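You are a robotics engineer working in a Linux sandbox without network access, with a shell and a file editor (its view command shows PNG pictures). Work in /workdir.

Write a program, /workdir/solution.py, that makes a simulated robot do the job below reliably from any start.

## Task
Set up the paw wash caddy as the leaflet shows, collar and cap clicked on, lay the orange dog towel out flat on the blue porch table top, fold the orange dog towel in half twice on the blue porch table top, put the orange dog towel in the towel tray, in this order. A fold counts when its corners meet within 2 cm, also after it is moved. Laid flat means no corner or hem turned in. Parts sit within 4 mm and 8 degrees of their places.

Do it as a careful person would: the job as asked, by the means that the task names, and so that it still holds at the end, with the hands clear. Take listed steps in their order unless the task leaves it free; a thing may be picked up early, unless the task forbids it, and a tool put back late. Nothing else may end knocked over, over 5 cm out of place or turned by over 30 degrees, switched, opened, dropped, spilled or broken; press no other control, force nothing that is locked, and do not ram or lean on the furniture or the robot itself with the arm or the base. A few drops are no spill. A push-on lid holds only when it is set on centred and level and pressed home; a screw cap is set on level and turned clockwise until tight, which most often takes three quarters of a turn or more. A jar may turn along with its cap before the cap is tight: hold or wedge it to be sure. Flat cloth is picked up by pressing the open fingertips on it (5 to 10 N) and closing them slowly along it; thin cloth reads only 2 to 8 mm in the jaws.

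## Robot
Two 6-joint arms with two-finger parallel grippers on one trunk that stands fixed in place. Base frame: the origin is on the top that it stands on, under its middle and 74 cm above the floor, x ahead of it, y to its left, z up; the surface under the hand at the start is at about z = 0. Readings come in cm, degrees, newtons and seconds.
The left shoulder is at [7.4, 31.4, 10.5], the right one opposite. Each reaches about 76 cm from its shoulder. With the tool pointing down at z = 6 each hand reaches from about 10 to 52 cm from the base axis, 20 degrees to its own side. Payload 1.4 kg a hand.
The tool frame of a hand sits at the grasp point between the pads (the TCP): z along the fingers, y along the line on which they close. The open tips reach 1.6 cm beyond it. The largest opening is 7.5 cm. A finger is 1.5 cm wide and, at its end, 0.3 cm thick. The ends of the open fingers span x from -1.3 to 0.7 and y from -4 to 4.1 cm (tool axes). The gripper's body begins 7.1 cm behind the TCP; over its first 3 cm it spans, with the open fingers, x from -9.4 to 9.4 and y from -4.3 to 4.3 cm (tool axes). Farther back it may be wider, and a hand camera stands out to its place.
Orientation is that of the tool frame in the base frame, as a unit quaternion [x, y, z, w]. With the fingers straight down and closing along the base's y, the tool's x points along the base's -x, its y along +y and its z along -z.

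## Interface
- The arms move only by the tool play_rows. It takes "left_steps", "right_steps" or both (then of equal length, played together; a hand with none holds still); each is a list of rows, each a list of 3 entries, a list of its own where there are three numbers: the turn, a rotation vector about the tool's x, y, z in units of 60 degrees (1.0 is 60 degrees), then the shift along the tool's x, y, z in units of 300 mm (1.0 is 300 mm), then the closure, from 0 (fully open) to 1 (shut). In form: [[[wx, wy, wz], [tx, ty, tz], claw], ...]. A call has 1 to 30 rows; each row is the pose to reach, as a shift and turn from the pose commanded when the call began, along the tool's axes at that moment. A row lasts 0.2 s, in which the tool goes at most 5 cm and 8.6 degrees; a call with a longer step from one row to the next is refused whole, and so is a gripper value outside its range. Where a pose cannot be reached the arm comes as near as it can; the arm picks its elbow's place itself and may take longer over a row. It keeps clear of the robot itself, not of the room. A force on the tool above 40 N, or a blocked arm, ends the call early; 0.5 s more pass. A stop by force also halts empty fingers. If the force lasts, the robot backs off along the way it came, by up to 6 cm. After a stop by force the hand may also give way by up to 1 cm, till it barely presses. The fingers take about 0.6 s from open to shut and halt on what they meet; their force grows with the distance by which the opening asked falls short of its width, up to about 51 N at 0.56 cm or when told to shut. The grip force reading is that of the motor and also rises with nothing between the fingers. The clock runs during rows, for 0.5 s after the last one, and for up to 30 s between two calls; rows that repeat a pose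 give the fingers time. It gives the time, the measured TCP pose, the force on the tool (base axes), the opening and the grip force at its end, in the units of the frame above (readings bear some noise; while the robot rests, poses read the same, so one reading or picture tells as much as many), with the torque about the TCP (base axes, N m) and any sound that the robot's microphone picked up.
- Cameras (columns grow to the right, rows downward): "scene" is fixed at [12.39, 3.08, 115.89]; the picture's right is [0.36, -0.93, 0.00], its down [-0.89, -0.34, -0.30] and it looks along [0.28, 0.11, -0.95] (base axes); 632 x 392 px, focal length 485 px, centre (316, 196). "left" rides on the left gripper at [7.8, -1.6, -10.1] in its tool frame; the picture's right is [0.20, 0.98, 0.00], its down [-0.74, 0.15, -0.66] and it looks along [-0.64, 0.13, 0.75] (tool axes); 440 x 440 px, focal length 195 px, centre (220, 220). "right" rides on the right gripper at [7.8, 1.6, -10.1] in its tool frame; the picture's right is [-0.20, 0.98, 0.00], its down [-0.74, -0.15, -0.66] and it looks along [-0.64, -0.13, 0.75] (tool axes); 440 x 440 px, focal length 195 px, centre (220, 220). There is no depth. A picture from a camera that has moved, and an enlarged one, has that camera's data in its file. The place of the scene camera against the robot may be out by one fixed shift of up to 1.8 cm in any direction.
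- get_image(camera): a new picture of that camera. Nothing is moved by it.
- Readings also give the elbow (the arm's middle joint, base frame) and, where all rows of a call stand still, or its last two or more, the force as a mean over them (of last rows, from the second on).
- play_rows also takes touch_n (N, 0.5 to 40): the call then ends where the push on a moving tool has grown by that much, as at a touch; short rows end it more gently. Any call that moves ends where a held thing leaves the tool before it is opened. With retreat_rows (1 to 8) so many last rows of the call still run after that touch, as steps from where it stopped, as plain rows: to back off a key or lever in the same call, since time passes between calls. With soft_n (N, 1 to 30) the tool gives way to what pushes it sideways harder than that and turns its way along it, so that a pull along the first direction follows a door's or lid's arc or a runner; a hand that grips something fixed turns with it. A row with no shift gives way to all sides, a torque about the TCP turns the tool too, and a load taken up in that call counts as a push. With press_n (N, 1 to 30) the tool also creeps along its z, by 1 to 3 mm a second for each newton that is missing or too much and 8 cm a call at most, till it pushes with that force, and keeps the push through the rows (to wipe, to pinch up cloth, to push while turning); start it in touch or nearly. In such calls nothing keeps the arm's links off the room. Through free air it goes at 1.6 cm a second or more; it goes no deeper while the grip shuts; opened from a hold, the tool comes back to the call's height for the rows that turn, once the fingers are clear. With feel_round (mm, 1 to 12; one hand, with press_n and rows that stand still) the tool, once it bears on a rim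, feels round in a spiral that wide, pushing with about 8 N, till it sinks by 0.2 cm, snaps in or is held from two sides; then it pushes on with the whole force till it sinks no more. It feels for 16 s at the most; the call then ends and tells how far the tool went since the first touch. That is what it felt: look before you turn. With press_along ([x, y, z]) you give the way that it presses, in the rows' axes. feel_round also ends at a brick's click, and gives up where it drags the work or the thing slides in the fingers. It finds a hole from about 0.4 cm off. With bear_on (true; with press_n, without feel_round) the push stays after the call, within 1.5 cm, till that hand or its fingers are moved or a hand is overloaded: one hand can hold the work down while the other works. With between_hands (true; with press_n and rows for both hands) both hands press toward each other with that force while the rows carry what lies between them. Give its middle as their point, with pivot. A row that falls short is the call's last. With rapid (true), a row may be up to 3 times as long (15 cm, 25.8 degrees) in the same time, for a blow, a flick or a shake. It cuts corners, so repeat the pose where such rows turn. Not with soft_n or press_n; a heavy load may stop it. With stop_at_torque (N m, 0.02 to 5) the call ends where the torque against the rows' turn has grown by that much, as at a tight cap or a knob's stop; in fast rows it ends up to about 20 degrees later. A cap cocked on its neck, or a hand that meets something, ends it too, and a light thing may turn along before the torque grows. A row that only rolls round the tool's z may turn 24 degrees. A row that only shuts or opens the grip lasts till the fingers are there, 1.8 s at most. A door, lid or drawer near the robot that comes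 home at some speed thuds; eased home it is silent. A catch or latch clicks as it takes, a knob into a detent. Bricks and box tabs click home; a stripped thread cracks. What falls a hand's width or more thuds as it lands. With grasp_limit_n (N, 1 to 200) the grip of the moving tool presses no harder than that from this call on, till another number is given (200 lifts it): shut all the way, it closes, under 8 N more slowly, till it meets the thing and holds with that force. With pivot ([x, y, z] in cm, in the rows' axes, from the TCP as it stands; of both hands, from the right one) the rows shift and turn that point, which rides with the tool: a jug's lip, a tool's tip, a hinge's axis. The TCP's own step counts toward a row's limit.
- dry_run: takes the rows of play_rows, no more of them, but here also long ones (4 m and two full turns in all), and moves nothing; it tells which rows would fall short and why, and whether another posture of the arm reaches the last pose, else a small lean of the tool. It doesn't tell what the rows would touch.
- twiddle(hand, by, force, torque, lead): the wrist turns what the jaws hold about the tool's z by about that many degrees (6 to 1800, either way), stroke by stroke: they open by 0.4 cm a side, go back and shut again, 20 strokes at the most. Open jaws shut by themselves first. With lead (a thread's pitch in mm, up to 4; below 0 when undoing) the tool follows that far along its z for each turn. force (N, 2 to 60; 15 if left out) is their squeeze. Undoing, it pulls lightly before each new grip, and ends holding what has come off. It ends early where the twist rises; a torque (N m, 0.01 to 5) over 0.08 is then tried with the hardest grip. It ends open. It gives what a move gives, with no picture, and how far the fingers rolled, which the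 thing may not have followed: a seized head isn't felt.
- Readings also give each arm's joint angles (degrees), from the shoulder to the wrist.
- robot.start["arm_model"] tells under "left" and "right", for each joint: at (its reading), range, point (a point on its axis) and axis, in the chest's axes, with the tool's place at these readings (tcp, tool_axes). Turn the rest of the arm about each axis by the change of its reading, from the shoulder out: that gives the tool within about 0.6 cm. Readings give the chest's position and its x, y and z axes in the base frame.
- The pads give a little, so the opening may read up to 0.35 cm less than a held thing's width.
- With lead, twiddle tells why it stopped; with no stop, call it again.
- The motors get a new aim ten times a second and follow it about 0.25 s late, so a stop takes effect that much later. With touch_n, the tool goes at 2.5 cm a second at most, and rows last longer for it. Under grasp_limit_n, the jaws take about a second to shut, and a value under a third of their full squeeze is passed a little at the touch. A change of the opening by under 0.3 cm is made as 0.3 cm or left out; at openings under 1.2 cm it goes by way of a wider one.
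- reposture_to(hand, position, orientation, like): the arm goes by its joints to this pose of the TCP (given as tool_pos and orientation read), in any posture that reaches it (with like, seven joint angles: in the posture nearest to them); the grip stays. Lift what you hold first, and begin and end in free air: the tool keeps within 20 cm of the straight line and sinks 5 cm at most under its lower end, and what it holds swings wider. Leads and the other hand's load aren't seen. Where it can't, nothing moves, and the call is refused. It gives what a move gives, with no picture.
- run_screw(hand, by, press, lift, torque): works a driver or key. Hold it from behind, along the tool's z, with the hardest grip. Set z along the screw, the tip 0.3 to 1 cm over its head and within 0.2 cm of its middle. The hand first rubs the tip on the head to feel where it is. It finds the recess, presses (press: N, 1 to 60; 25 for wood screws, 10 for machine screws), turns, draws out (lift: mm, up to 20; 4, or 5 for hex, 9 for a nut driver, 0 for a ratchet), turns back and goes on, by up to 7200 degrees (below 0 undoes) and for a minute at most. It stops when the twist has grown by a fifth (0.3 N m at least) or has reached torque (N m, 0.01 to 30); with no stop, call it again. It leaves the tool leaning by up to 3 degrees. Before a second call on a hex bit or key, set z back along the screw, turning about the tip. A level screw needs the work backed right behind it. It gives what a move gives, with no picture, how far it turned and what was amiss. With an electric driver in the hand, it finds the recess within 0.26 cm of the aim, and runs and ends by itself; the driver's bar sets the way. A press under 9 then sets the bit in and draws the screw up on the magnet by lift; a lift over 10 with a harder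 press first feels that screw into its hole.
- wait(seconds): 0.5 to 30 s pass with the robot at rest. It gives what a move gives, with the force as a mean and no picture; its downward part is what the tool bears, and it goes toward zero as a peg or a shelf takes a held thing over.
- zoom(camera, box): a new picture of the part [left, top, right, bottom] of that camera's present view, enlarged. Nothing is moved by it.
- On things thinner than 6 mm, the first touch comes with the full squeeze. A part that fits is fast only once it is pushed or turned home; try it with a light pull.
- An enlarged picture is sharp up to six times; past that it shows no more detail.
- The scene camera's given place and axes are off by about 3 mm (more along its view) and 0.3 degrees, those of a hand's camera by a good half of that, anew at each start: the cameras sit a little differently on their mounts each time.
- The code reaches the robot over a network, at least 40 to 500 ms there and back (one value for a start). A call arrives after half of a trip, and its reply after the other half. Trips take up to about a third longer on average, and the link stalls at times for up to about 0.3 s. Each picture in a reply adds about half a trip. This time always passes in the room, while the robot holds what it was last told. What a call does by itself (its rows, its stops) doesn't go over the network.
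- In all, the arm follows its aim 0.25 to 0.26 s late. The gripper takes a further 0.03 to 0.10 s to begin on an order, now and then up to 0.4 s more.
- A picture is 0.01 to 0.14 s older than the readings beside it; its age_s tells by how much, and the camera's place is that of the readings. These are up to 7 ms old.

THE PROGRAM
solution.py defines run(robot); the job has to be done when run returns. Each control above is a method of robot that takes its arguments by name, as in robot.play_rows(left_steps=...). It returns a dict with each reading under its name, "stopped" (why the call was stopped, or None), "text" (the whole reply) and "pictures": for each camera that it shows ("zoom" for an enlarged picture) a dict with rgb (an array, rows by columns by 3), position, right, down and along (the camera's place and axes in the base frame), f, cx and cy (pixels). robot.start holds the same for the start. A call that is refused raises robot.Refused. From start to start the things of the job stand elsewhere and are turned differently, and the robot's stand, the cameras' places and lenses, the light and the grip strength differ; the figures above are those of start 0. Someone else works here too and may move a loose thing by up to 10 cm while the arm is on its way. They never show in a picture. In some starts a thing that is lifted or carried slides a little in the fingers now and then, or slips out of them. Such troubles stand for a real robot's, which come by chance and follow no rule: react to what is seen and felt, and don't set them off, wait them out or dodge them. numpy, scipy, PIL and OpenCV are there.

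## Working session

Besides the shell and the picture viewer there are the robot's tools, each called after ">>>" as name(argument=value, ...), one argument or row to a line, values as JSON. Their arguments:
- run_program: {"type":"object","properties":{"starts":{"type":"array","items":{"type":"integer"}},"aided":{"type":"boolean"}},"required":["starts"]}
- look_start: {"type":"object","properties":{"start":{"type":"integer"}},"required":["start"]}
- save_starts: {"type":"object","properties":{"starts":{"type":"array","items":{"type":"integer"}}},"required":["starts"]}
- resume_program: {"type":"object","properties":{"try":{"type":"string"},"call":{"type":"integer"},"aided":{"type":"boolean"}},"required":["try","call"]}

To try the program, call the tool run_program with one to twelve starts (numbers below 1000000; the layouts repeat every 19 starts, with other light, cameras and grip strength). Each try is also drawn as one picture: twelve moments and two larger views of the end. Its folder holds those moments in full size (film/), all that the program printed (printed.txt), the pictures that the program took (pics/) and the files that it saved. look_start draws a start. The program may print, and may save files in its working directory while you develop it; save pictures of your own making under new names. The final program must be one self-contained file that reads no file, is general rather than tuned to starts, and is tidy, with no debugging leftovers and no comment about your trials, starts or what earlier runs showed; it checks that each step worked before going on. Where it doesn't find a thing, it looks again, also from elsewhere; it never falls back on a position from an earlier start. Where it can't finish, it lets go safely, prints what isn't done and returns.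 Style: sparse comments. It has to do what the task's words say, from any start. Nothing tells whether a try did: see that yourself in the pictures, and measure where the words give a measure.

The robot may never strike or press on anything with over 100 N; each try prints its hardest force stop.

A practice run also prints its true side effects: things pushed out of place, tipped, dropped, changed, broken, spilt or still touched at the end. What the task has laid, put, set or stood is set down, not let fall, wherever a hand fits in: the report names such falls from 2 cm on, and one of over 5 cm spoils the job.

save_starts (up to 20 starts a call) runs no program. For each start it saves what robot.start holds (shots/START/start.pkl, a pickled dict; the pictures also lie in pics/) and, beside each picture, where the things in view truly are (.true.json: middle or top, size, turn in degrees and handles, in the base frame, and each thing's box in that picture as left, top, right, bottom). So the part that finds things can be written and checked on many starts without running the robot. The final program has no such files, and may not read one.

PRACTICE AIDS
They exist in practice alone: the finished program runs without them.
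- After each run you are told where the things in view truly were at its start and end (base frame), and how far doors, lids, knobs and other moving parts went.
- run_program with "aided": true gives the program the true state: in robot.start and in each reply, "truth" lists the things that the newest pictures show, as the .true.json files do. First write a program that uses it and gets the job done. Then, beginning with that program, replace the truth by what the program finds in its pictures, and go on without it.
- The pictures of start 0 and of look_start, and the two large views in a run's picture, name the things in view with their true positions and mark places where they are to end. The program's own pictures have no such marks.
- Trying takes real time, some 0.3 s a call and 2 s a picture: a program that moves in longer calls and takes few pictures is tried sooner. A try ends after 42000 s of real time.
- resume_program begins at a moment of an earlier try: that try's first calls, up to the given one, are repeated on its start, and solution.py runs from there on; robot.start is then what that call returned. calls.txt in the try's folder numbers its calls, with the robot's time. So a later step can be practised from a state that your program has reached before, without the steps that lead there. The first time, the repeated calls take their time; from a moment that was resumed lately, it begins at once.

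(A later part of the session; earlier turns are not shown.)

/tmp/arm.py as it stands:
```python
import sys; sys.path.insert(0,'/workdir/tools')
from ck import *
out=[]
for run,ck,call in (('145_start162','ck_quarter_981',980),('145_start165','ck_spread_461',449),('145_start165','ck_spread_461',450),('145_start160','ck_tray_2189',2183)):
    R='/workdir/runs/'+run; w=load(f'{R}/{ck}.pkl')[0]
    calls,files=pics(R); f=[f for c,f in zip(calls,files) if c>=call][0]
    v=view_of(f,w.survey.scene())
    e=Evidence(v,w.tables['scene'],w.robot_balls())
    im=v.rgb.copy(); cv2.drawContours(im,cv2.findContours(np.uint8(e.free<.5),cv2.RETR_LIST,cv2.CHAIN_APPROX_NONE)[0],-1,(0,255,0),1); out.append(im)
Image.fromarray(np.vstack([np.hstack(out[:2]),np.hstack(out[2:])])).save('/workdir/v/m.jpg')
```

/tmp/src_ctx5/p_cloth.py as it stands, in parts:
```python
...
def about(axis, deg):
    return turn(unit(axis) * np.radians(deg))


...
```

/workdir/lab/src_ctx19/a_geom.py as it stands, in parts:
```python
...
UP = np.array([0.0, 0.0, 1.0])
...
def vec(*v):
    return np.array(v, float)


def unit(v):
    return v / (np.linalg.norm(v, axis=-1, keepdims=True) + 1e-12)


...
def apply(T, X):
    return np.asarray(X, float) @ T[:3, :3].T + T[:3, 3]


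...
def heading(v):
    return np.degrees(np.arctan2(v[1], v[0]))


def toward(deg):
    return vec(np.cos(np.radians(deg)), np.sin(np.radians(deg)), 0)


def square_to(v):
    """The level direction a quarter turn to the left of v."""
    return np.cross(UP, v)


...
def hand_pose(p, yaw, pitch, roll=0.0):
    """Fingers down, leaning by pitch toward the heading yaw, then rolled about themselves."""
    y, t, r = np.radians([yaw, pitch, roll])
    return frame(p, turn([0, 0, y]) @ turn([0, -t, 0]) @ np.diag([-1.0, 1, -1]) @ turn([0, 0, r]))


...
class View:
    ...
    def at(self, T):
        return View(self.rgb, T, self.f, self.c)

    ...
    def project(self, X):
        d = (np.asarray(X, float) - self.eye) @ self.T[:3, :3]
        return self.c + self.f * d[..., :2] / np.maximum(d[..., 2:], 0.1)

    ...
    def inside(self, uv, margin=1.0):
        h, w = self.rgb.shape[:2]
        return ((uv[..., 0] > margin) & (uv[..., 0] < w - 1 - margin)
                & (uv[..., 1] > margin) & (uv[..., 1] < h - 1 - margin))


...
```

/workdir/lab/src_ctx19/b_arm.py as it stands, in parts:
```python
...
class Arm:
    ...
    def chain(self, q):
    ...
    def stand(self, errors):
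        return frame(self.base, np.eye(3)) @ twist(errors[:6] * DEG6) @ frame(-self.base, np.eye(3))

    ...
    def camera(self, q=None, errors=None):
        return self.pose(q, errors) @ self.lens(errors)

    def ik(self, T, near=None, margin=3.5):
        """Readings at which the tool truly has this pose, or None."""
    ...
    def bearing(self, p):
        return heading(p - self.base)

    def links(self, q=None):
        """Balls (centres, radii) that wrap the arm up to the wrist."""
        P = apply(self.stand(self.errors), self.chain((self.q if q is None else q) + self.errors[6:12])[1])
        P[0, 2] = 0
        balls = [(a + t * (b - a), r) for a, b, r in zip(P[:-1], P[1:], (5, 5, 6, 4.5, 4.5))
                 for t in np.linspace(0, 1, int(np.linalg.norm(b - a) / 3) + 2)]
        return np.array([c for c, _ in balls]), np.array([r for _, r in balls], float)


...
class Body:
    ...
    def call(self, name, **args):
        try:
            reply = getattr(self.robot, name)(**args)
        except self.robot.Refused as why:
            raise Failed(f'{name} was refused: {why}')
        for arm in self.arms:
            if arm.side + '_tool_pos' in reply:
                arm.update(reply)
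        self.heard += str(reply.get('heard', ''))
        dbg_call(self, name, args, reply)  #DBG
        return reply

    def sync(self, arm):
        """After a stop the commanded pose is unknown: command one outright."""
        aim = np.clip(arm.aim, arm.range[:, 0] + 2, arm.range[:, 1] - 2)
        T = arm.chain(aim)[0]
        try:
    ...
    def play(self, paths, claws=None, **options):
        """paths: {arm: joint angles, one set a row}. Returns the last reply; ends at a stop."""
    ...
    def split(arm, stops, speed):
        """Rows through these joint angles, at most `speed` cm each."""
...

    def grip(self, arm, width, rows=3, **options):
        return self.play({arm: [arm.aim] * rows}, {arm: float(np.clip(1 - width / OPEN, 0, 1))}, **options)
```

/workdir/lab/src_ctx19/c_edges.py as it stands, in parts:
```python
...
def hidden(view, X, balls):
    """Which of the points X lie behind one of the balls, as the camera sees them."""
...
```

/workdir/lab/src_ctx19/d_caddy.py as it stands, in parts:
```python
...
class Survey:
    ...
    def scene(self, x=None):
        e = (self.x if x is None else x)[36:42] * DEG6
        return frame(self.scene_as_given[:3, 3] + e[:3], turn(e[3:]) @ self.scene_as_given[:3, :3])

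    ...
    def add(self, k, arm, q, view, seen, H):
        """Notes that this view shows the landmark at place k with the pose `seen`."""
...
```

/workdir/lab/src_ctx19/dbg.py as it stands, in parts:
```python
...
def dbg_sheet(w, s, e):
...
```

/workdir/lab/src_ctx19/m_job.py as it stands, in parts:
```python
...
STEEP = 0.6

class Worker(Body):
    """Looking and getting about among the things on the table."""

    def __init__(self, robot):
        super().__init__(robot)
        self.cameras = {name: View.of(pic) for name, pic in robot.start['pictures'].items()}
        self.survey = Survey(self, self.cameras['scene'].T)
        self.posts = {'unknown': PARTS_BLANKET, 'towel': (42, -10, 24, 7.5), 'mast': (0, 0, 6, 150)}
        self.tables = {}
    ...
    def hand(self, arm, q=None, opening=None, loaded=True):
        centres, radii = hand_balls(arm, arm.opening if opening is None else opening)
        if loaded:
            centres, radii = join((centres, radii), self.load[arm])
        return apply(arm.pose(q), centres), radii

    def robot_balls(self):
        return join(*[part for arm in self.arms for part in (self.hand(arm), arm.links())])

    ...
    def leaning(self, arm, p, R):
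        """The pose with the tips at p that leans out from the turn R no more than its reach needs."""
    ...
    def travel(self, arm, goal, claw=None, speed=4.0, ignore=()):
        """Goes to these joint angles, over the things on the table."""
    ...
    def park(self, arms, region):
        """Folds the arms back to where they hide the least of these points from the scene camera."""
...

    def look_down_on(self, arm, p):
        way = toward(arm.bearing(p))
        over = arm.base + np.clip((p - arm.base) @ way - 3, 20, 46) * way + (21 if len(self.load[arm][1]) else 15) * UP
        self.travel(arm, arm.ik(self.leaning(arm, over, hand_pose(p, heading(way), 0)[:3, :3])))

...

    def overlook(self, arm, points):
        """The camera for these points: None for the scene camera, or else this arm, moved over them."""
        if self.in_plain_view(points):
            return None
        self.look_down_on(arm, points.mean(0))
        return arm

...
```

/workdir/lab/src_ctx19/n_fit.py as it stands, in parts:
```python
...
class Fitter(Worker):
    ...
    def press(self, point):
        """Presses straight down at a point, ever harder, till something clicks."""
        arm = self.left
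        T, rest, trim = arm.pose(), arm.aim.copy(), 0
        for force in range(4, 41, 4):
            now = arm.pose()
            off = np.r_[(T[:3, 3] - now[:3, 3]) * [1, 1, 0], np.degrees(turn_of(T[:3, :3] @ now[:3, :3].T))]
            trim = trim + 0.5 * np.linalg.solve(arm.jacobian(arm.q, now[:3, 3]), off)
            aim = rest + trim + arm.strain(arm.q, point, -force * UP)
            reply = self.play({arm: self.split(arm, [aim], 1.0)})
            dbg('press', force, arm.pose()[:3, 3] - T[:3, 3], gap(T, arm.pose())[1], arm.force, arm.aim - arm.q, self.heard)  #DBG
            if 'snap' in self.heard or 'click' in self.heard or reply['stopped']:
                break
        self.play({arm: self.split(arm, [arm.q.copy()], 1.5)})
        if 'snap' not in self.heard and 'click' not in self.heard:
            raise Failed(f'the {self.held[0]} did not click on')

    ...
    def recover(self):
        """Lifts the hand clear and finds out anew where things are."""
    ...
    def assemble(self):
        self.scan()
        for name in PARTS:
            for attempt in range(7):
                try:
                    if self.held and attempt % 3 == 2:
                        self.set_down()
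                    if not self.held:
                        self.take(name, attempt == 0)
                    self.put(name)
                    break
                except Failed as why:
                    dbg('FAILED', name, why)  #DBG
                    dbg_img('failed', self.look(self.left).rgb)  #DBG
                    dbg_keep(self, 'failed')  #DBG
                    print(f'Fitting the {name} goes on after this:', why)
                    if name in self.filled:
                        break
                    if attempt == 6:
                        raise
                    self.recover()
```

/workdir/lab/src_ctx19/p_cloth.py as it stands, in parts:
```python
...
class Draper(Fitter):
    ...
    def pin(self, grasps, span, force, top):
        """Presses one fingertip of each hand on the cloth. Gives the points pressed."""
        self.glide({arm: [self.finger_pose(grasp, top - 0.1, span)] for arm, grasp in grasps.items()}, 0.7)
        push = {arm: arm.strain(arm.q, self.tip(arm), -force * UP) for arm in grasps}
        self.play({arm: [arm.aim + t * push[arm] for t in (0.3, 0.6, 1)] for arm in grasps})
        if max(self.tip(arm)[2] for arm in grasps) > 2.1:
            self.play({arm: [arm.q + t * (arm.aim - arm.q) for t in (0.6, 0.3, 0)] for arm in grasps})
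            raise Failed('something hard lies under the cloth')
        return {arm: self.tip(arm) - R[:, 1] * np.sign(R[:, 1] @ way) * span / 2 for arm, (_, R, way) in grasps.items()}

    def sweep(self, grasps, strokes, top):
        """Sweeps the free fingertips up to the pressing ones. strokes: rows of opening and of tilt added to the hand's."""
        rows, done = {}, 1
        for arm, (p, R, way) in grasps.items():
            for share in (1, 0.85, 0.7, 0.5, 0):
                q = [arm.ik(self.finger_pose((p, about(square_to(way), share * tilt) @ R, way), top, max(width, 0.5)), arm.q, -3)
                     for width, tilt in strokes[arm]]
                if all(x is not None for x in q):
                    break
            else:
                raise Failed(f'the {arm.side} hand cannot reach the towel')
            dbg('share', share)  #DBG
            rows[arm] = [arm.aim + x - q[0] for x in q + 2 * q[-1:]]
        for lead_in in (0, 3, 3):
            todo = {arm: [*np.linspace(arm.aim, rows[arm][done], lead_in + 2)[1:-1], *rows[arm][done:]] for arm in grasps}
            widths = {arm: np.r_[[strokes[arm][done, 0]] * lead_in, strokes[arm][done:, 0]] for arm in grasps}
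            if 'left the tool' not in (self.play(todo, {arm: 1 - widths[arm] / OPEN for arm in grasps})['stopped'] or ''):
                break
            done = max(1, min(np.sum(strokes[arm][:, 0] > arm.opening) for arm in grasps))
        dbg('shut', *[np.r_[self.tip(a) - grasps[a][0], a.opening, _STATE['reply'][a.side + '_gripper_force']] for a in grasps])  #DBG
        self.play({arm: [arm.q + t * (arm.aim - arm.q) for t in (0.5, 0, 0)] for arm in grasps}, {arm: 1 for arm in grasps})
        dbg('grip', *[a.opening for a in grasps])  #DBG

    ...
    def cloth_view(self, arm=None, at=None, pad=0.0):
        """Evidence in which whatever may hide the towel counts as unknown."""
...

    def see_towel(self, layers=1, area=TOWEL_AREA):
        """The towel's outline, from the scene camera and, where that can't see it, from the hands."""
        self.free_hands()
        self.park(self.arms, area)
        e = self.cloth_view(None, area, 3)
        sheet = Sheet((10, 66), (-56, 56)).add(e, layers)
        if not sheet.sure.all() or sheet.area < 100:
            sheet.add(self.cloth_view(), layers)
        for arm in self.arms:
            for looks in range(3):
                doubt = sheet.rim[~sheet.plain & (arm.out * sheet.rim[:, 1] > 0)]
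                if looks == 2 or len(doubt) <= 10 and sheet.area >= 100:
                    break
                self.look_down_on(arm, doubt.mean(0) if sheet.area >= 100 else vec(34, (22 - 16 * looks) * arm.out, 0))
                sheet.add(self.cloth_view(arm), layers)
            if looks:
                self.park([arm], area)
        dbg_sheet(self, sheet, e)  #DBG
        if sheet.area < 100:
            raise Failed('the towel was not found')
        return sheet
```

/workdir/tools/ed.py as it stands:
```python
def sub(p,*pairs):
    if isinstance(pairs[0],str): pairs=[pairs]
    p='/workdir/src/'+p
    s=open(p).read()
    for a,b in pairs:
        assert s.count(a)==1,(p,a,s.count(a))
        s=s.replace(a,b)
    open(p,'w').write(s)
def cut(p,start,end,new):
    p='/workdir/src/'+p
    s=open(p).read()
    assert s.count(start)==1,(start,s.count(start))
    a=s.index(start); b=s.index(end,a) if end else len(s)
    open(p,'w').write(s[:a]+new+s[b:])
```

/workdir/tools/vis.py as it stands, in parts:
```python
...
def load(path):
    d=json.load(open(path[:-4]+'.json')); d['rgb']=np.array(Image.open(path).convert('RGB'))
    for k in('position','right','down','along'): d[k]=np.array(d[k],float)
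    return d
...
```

View /workdir/v/m.jpg

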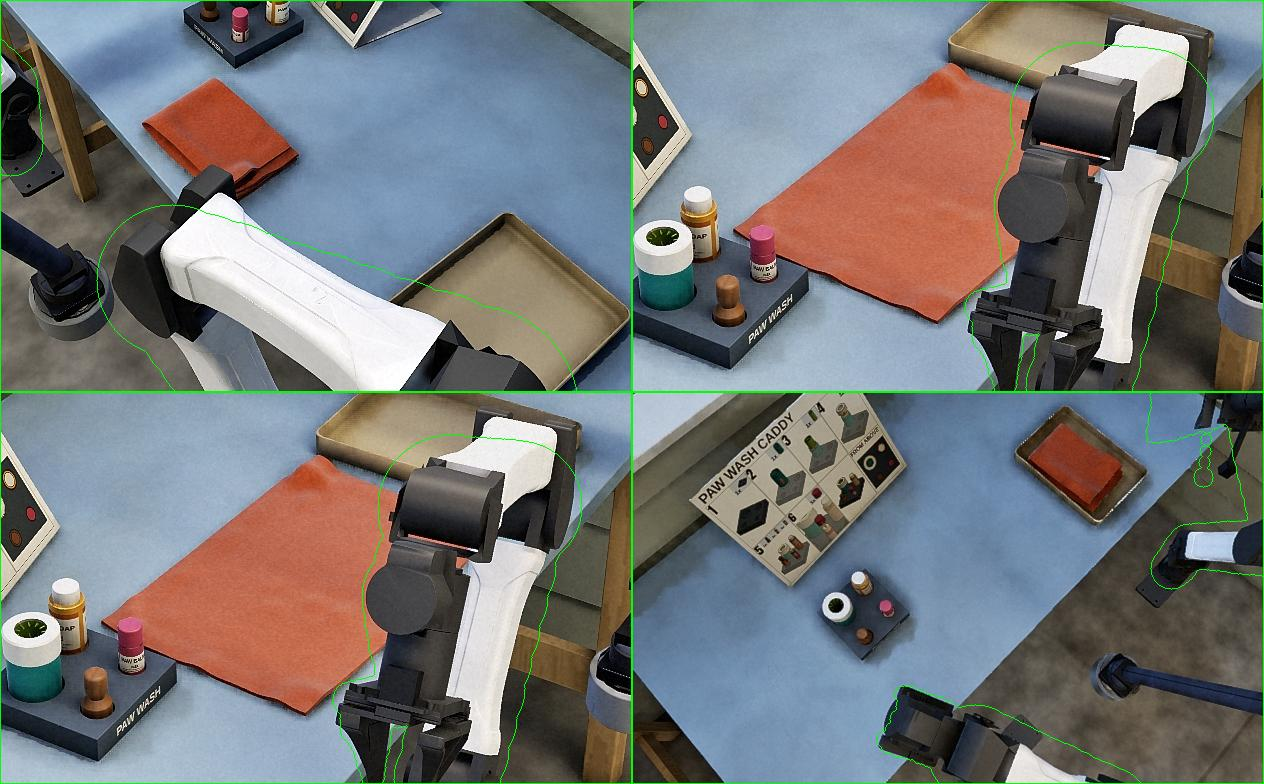

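```bash
cd /workdir && awk '{n=substr($1,2)+0} n>=1038&&n<=1052' runs/145_start165/log.txt | cut -c1-200; sed -n 1,50p src/e_parts.py; grep -h "\] held " runs/14[35]_*/log.txt runs/13[47]_*/log.txt | grep -v "held at" | sed -E 's/.*held (\w+) \[([^]]*)\].*/\1 \2/' | awk '($4>0.8||$4<-0.8)' | tr '\n' ';'
```

```text
[1038 t=2480 r=3287] towel [[23.2, 12.3, 0.5], [44.6, 16.3, 1.4], [36.9, 9.6, 0.3], [34.5, 7.9, 0.3]] open 0.3 top 5.3
[1038 t=2480 r=3291] pair 4.5 [24.85  9.55  0.  ] [49.3   6.55  0.  ] 24.633361524566695 None
[1038 t=2480 r=3300] pair 3.9 [33.7  28.15  0.  ] [49.3   6.55  0.  ] 26.644323973409282 outward
[1038 t=2480 r=3300] travel left [33.96 25.09 10.67] height None room 3.5 2.0
[1039 t=2495 r=3307] travel right [46.31  8.81 10.62] height None room 3.5 2.0
[1043 t=2504 r=3319] pressed [-0.28 -0.11  0.76 17.  ] [0.07 0.35 0.39 8.9 ]
[1043 t=2504 r=3319] share 1
[1043 t=2504 r=3319] share 1
[1044 t=2507 r=3328] shut [-0.25  0.4   0.78  0.82 32.4 ] [ 0.44 -0.18  0.42  0.07 51.3 ]
[1045 t=2508 r=3333] grip 0.79 0.07
[1050 t=2516 r=3354] pressed [-0.25  0.06  0.18 14.9 ]
[1050 t=2516 r=3354] share 1
[1051 t=2519 r=3362] shut [ 0.2  -0.4   0.17  0.49  8.6 ]
[1051 t=2519 r=3363] FAILED play_rows was refused: row 1 steps farther than a row can; nothing moved
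class Part:
    """A turned part. profile: (radius, height, colour up to the next point), from the foot's rim to the axis."""

    def __init__(self, name, profile, grip, rims=()):
        self.name, self.grip, self.rims = name, grip, rims
        self.r, self.z = (np.array([p[k] for p in profile], float) for k in (0, 1))
        self.colours = [p[2] for p in profile[:-1]]
        self.radius, self.height = self.r.max(), self.z.max()
        self.normal = unit(np.stack([np.diff(self.z), -np.diff(self.r)], 1))
        self.width = 2 * self.radius_at(grip)
        self.skin = self.spread()

    def radius_at(self, z):
        return np.interp(z, self.z + 1e-4 * np.arange(len(self.z)), self.r, left=0, right=0)

    def balls(self, T):
        """Balls that roughly fill the part at pose T."""
        size = min(self.radius, self.height / 2)
        levels = np.linspace(0.6 * size, self.height - 0.6 * size, int(self.height / size) + 1)
        c, r = [(0, 0, z) for z in levels], [min(size, self.radius_at(z)) for z in levels]
        if self.radius > size:
            c, r = c + list(ring(self.radius - size + 0.2, size, 10)[0]), r + [size] * 10
        return apply(T, c), np.array(r) + 0.15

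    def covers(self, T, eye, X, slack=0.0):
        """Which of the points X the part hides from the eye."""
        back = inv(T)
        X, eye = apply(back, X), apply(back, eye)
        way = unit(eye - X)
        nearest = ((self.height / 2 * UP - X) * way).sum(1)
        t = nearest[:, None] + np.linspace(-1, 1, 50) * (self.height / 2 + self.radius)
        Y = X[:, None] + way[:, None] * t[..., None]
        solid = (Y[..., 2] > -slack) & (Y[..., 2] < self.height + slack)
        reach = self.radius_at(np.clip(Y[..., 2], 0.01, self.height - 0.05)) + slack
        return (solid & (np.hypot(Y[..., 0], Y[..., 1]) < reach) & (t > 0.05)).any(1)

    def outline(self, eye):
        """Points of its edges as seen from `eye` (own axes), with their tangents and outward ways."""
        far, side = np.hypot(eye[0], eye[1]) + 1e-6, np.arctan2(eye[1], eye[0])
        P, tangent, outward = [], [], []
        normals = np.vstack([[0, -1], self.normal])
        for k, (r, z) in enumerate(zip(self.r[:-1], self.z[:-1])):
            a, b = normals[k], normals[k + 1]
            p, n = ring(r, z, int(20 + 16 * r))
            face = [((n * m[0] + m[1] * UP) * (eye - p)).sum(1) > 0 for m in (a, b)]
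            if a[0] * b[1] - a[1] * b[0] > 1e-3:
                on = face[0] != face[1]
                mid = unit(a + b)
                P, tangent, outward = P + [p[on]], tangent + [np.cross(UP, n[on])], outward + [n[on] * mid[0] + mid[1] * UP]
            length = np.hypot(self.r[k + 1] - r, self.z[k + 1] - z)
cap -0.24 -0.01 -1.06;balm -0.02  0.01 -1.52;soap -0.15 -0.04  1.19;brush  1.05  0.   -2.11;soap -0.54 -0.03 -2.54;soap -1.29  0.03 -2.22;brush  0.06  0.02 -2.88;cap -0.08 -0.01 -0.99;balm -0.09  0.   -0.85;cap -0.17 -0.   -1.06;cap -0.1  -0.03 -1.17;
```

```bash
cd /workdir && cat > /tmp/e1.py <<'EOF'
import sys; sys.path.insert(0,'/workdir/tools')
from ed import *
sub('b_arm.py',("""        P = apply(self.stand(self.errors), self.chain((self.q if q is None else q) + self.errors[6:12])[1])
        P[0, 2] = 0
        balls = [(a + t * (b - a), r) for a, b, r in zip(P[:-1], P[1:], (5, 5, 6, 4.5, 4.5))
""","""        P = apply(self.stand(self.errors), self.chain((self.q if q is None else q) + self.errors[6:12])[1])
        P[0, 2] = 0
        knuckle = P[2] + 6 * about(square_to(toward(self.bearing(P[-1]))), -76) @ unit(P[3] - P[2])
        P = np.insert(P, 3, knuckle, 0)
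        balls = [(a + t * (b - a), r) for a, b, r in zip(P[:-1], P[1:], (5, 5, 6, 5.5, 4.5, 4.5))
"""),
("""    def grip(self, arm, width""","""    def relax(self, arms, claws=None):
        \"\"\"Takes the push off these arms.\"\"\"
        self.play({arm: self.split(arm, [(arm.aim + arm.q) / 2, arm.q, arm.q], 2.5) for arm in arms}, claws)

    def grip(self, arm, width"""))
sub('p_cloth.py',("""            self.play({arm: [arm.q + t * (arm.aim - arm.q) for t in (0.6, 0.3, 0)] for arm in grasps})
""","""            self.relax(grasps)
"""),("""        self.play({arm: [arm.q + t * (arm.aim - arm.q) for t in (0.5, 0, 0)] for arm in grasps}, {arm: 1 for arm in grasps})
""","""        self.relax(grasps, {arm: 1 for arm in grasps})
"""))
sub('n_fit.py',("""        self.play({arm: self.split(arm, [arm.q.copy()], 1.5)})
""","""        self.relax([arm])
"""),("""                try:
                    if self.held and attempt % 3 == 2:""","""                try:
                    if attempt:
                        self.recover()
                    if self.held and attempt % 3 == 2:"""),("""                    if attempt == 6:
                        raise
                    self.recover()
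""","""                    if attempt == 9:
                        raise
"""),("for attempt in range(7):","for attempt in range(10):"))
cut('m_job.py',"    def look_down_on(","    def overlook(",'''    def overhead(self, arm, p):
        """Joint angles that have the hand's camera look down on p."""
        way = toward(arm.bearing(p))
        over = arm.base + np.clip((p - arm.base) @ way - 3, 20, 46) * way + (21 if len(self.load[arm][1]) else 15) * UP
        return arm.ik(self.leaning(arm, over, hand_pose(p, heading(way), 0)[:3, :3]))

    def look_down_on(self, arm, p):
        self.travel(arm, self.overhead(arm, p))

    def in_plain_view(self, points):
        """Tells if the scene camera sees most of these points well."""
        return plainly(self.cameras['scene'].at(self.survey.scene()), points, self.robot_balls()).mean() > 0.6

''')
sub('m_job.py',("""class Worker(Body):""","""def plainly(view, points, blockers, slope=STEEP):
    \"\"\"Which of the points the view shows, and well from above.\"\"\"
    return (view.inside(view.project(points), 8) & ((points - view.eye) @ view.T[:3, 2] > 2)
            & ~hidden(view, points, blockers) & (unit(view.eye - points)[:, 2] > slope))


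class Worker(Body):"""))
cut('p_cloth.py',"        for arm in self.arms:\n            for looks in range(3):","        dbg_sheet(",'''        for arm in self.arms:
            for looks in range(5):
                doubt = ~sheet.plain & (arm.out * sheet.rim[:, 1] > 0)
                if sheet.area < 100 and looks < 2:
                    self.look_down_on(arm, vec(34, (22 - 16 * looks) * arm.out, 0))
                elif not self.look_into(arm, sheet.rim[doubt], 3 - 2 * sheet.sure[doubt]):
                    break
                sheet.add(self.cloth_view(arm), layers)
            if looks:
                self.park([arm], area)
''')
sub('p_cloth.py',("""    def see_towel(""","""    def look_into(self, arm, points, weights):
        \"\"\"Brings the hand's camera to where it shows the most of these points, unless that would add little.\"\"\"
        options = [(0, None)]
        for p, back in itertools.product(points[::len(points) // 10 + 1], (0, 7)):
            q = self.overhead(arm, p - back * toward(arm.bearing(p)))
            if np.abs(q - arm.q).max() > 5:
                options.append((weights @ plainly(self.cameras[arm.side].at(arm.camera(q)), points, self.hand(arm, q), 1.25 * STEEP), q))
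        gain, q = max(options, key=lambda o: o[0])
        if gain > 25:
            self.travel(arm, q)
        return gain > 25

    def see_towel("""))
EOF
python3 /tmp/e1.py && python3 tools/build.py lib && cd /tmp && python3 /tmp/arm.py; sed -n 75,165p /workdir/src/f_find.py; grep -n "def hidden" -A14 /workdir/src/*.py
```

```text
3000 lines
!!! DUPLICATE NAMES ['Folder']
        W = spots[:, None] + P @ R.T
        way = unit(view.eye - W)
        uv = view.project(W)
        shown = area * np.clip((way * (N @ R.T)).sum(2) - 0.15, 0, 1) * ((W - view.eye) @ view.T[:3, 2] > 3)
        weight = shown * sample(self.free, uv)
        fits, counts = 0, 0
        for colour in set(colours):
            on = colours == colour
            m = np.maximum(self.maps[colour], 0.8 * self.maps[colours[0]]) if colour == 'label' else self.maps[colour]
            total = weight[:, on].sum(1) + 1e-9
            fits, counts = fits + (sample(m, uv[:, on]) * weight[:, on]).sum(1) / total ** 0.5, counts + total ** 0.5
        # Just outside of it, its colours should end.
        axis, middle = R[:, 2], spots + R[:, 2] * part.height / 2
        sight = unit(view.eye - middle)
        across = unit(np.cross(sight, axis) + 1e-6)
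        ahead = np.cross(across, sight)
        flat = np.cross(across, axis)
        halo = [middle + t * part.height * axis + s * (part.radius + 0.7) * across for t in (-0.35, 0, 0.35) for s in (1, -1)]
        halo += [middle + s * (part.height / 2 * axis + 0.7 * ahead + k * flat * part.radius_at(part.height / 2 * (1 + 0.95 * s)))
                 + d * 0.6 * part.radius * across for s in (1, -1) for d in (-1, 0, 1)
                 for k in [np.sign((sight * axis).sum(1))[:, None] * (1 - 0.2 * abs(d))]]
        uv = view.project(np.stack(halo, 1))
        own = np.max([self.maps[c] for c in set(colours) - {'label', 'bristle'}], 0)
        spill = sample(own * self.free, uv).mean(1)
        return fits / counts - 0.9 * spill, weight.sum(1) / (shown.sum(1) + 1e-9)


def rate_all(evidence, part, R, spots):
    """Scores of the part at these spots over all the views, and how much was seen of it."""
    rated = np.array([e.rate(part, R, spots) for e in evidence])
    seen = rated[:, 1] ** 2
    return (rated[:, 0] * seen).sum(0) / (seen.sum(0) + 0.15), seen.sum(0)


def grid(xs, ys, step, z=0.0):
    X, Y = np.meshgrid(np.arange(xs[0], xs[1] + 1e-6, step), np.arange(ys[0], ys[1] + 1e-6, step))
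    return np.stack([X.ravel(), Y.ravel(), np.full(X.size, z)], 1)


def search_standing(evidence, part, spots):
    """Where among these spots the part stands, and the score of that."""
    likely = np.zeros(len(spots), bool)
    for e in evidence:
        own = np.max([e.maps[c] for c in set(part.skin[3]) - {'label', 'bristle'}], 0)
        likely |= sample(cv2.dilate(own * e.free, np.ones((5, 5))), e.view.project(spots + (part.height - 0.3) * UP + [0.8 * part.r[-2], 0, 0])) > 0.3
    if not likely.any():
        return spots[0], 0.0
    spot = spots[likely][rate_all(evidence, part, np.eye(3), spots[likely])[0].argmax()]
    near = spot + grid((-0.9, 0.9), (-0.9, 0.9), 0.15)
    score = rate_all(evidence, part, np.eye(3), near)[0]
    return near[score > score.max() - 0.04].mean(0), score.max()


def lying(middle, yaw, part, tipped=90):
    """The pose of a part on the table, its top tipped toward the heading yaw."""
    R = turn([0, 0, np.radians(yaw)]) @ turn([0, np.radians(tipped), 0])
    return frame(middle * [1, 1, 0] + np.abs(R[2]) @ [part.radius, 0, part.height / 2] * UP - part.height / 2 * R[:, 2], R)


def search_lying(evidence, part, spots, yaws=range(0, 360, 15)):
    """The pose in which the part lies with its middle near one of these spots, and the score of that."""
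    votes = 0
    for e in evidence:
        own = cv2.dilate(np.max([e.maps[c] for c in set(part.skin[3])], 0), np.ones((3, 3)))
        uv = e.view.project(spots + part.radius * UP)
        votes = votes + sample(e.free, uv) * (sample(own, uv) - 0.3)
    spots = spots[np.argsort(-votes)[:150]]
    for step in (0, 1):
        poses = [lying(np.zeros(3), yaw, part) for yaw in yaws]
        score = np.array([rate_all(evidence, part, T[:3, :3], spots + T[:3, 3])[0] for T in poses])
        k, n = np.unravel_index(score.argmax(), score.shape)
        spot, yaw = spots[n], yaws[k]
        spots, yaws = spot + grid((-0.8, 0.8), (-0.8, 0.8), 0.2), yaw + np.arange(-12, 13, 3)
    return lying(spot, yaw, part), score.max()


def carve(evidence, colour, xs, ys, top):
    """Posts (x, y, radius, height) wherever all views show this colour."""
    ground = grid(xs, ys, 1.5)
    height = np.zeros(len(ground))
    for z in np.arange(0.5, top, 1.0):
        seen = vetoes = 0
        for e in evidence:
            uv = e.view.project(ground + z * UP)
            free = (sample(e.free, uv) > 0.9) & ((ground + z * UP - e.view.eye) @ e.view.T[:3, 2] > 3)
            shows = sample(cv2.morphologyEx(e.maps[colour], cv2.MORPH_CLOSE, np.ones((9, 9))), uv) > 0.3
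            seen, vetoes = seen + (free & shows), vetoes + (free & ~shows)
        height[(seen > 0) & (vetoes == 0) & ((height > 0) | (z < 3))] = z + 0.5
    return np.c_[ground[:, :2], np.full(len(ground), 0.7), height][height > 0]
/workdir/src/c_edges.py:12:def hidden(view, X, balls):
/workdir/src/c_edges.py-13-    """Which of the points X lie behind one of the balls, as the camera sees them."""
/workdir/src/c_edges.py-14-    centres, radii = balls
/workdir/src/c_edges.py-15-    if not len(centres):
/workdir/src/c_edges.py-16-        return np.zeros(len(X), bool)
/workdir/src/c_edges.py-17-    d, c = X - view.eye, centres - view.eye
/workdir/src/c_edges.py-18-    far = np.linalg.norm(d, axis=1)
/workdir/src/c_edges.py-19-    along = (d / far[:, None]) @ c.T
/workdir/src/c_edges.py-20-    miss2 = (c ** 2).sum(1) - along ** 2
/workdir/src/c_edges.py-21-    return ((miss2 < radii ** 2) & (along > radii) & (along < far[:, None])).any(1)
/workdir/src/c_edges.py-22-
/workdir/src/c_edges.py-23-
/workdir/src/c_edges.py-24-def join(*groups):
/workdir/src/c_edges.py-25-    return np.vstack([g[0] for g in groups]), np.concatenate([g[1] for g in groups])
/workdir/src/c_edges.py-26-
```

```bash
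cd /workdir && ls src lab tools && wc -l src/*.py
```

```text
lab:
b3.py
drop.py
drop2.py
edge.py
fold.py
limit.py
low.py
p1.py
restow.py
src_ctx18
src_ctx19

src:
a_geom.py
b_arm.py
c_edges.py
d_caddy.py
dbg.py
e_parts.py
f_find.py
g_towel.py
h_stack.py
m_job.py
n_fit.py
p_cloth.py
q_spread.py
r_fold.py
s_run.py

tools:
P.pkl
build.py
ck.py
closes.py
cv1.py
cv2_.py
cv3.py
cv4.py
cv5.py
cv6.py
cv7.py
cyc.py
cyc2.py
ed.py
f.sh
f1.py
f2.py
f3.py
fit.py
folds.py
g.sh
kin.py
l.sh
lab.sh
lifts.py
lifts2.py
log.sh
modes.py
mont.py
pc.py
pred.py
q.sh
r.sh
rel.py
resheet.py
rv.py
s.sh
sc.py
sh.py
sheets.py
show.sh
smoke.py
sol.py
st2.py
st3.py
st4.py
st5.py
stows.py
vis.py
   147 src/a_geom.py
   273 src/b_arm.py
    59 src/c_edges.py
   167 src/d_caddy.py
   174 src/dbg.py
   132 src/e_parts.py
   163 src/f_find.py
   148 src/g_towel.py
   106 src/h_stack.py
   310 src/m_job.py
   563 src/n_fit.py
   233 src/p_cloth.py
   189 src/q_spread.py
   278 src/r_fold.py
    29 src/s_run.py
  2971 total
```

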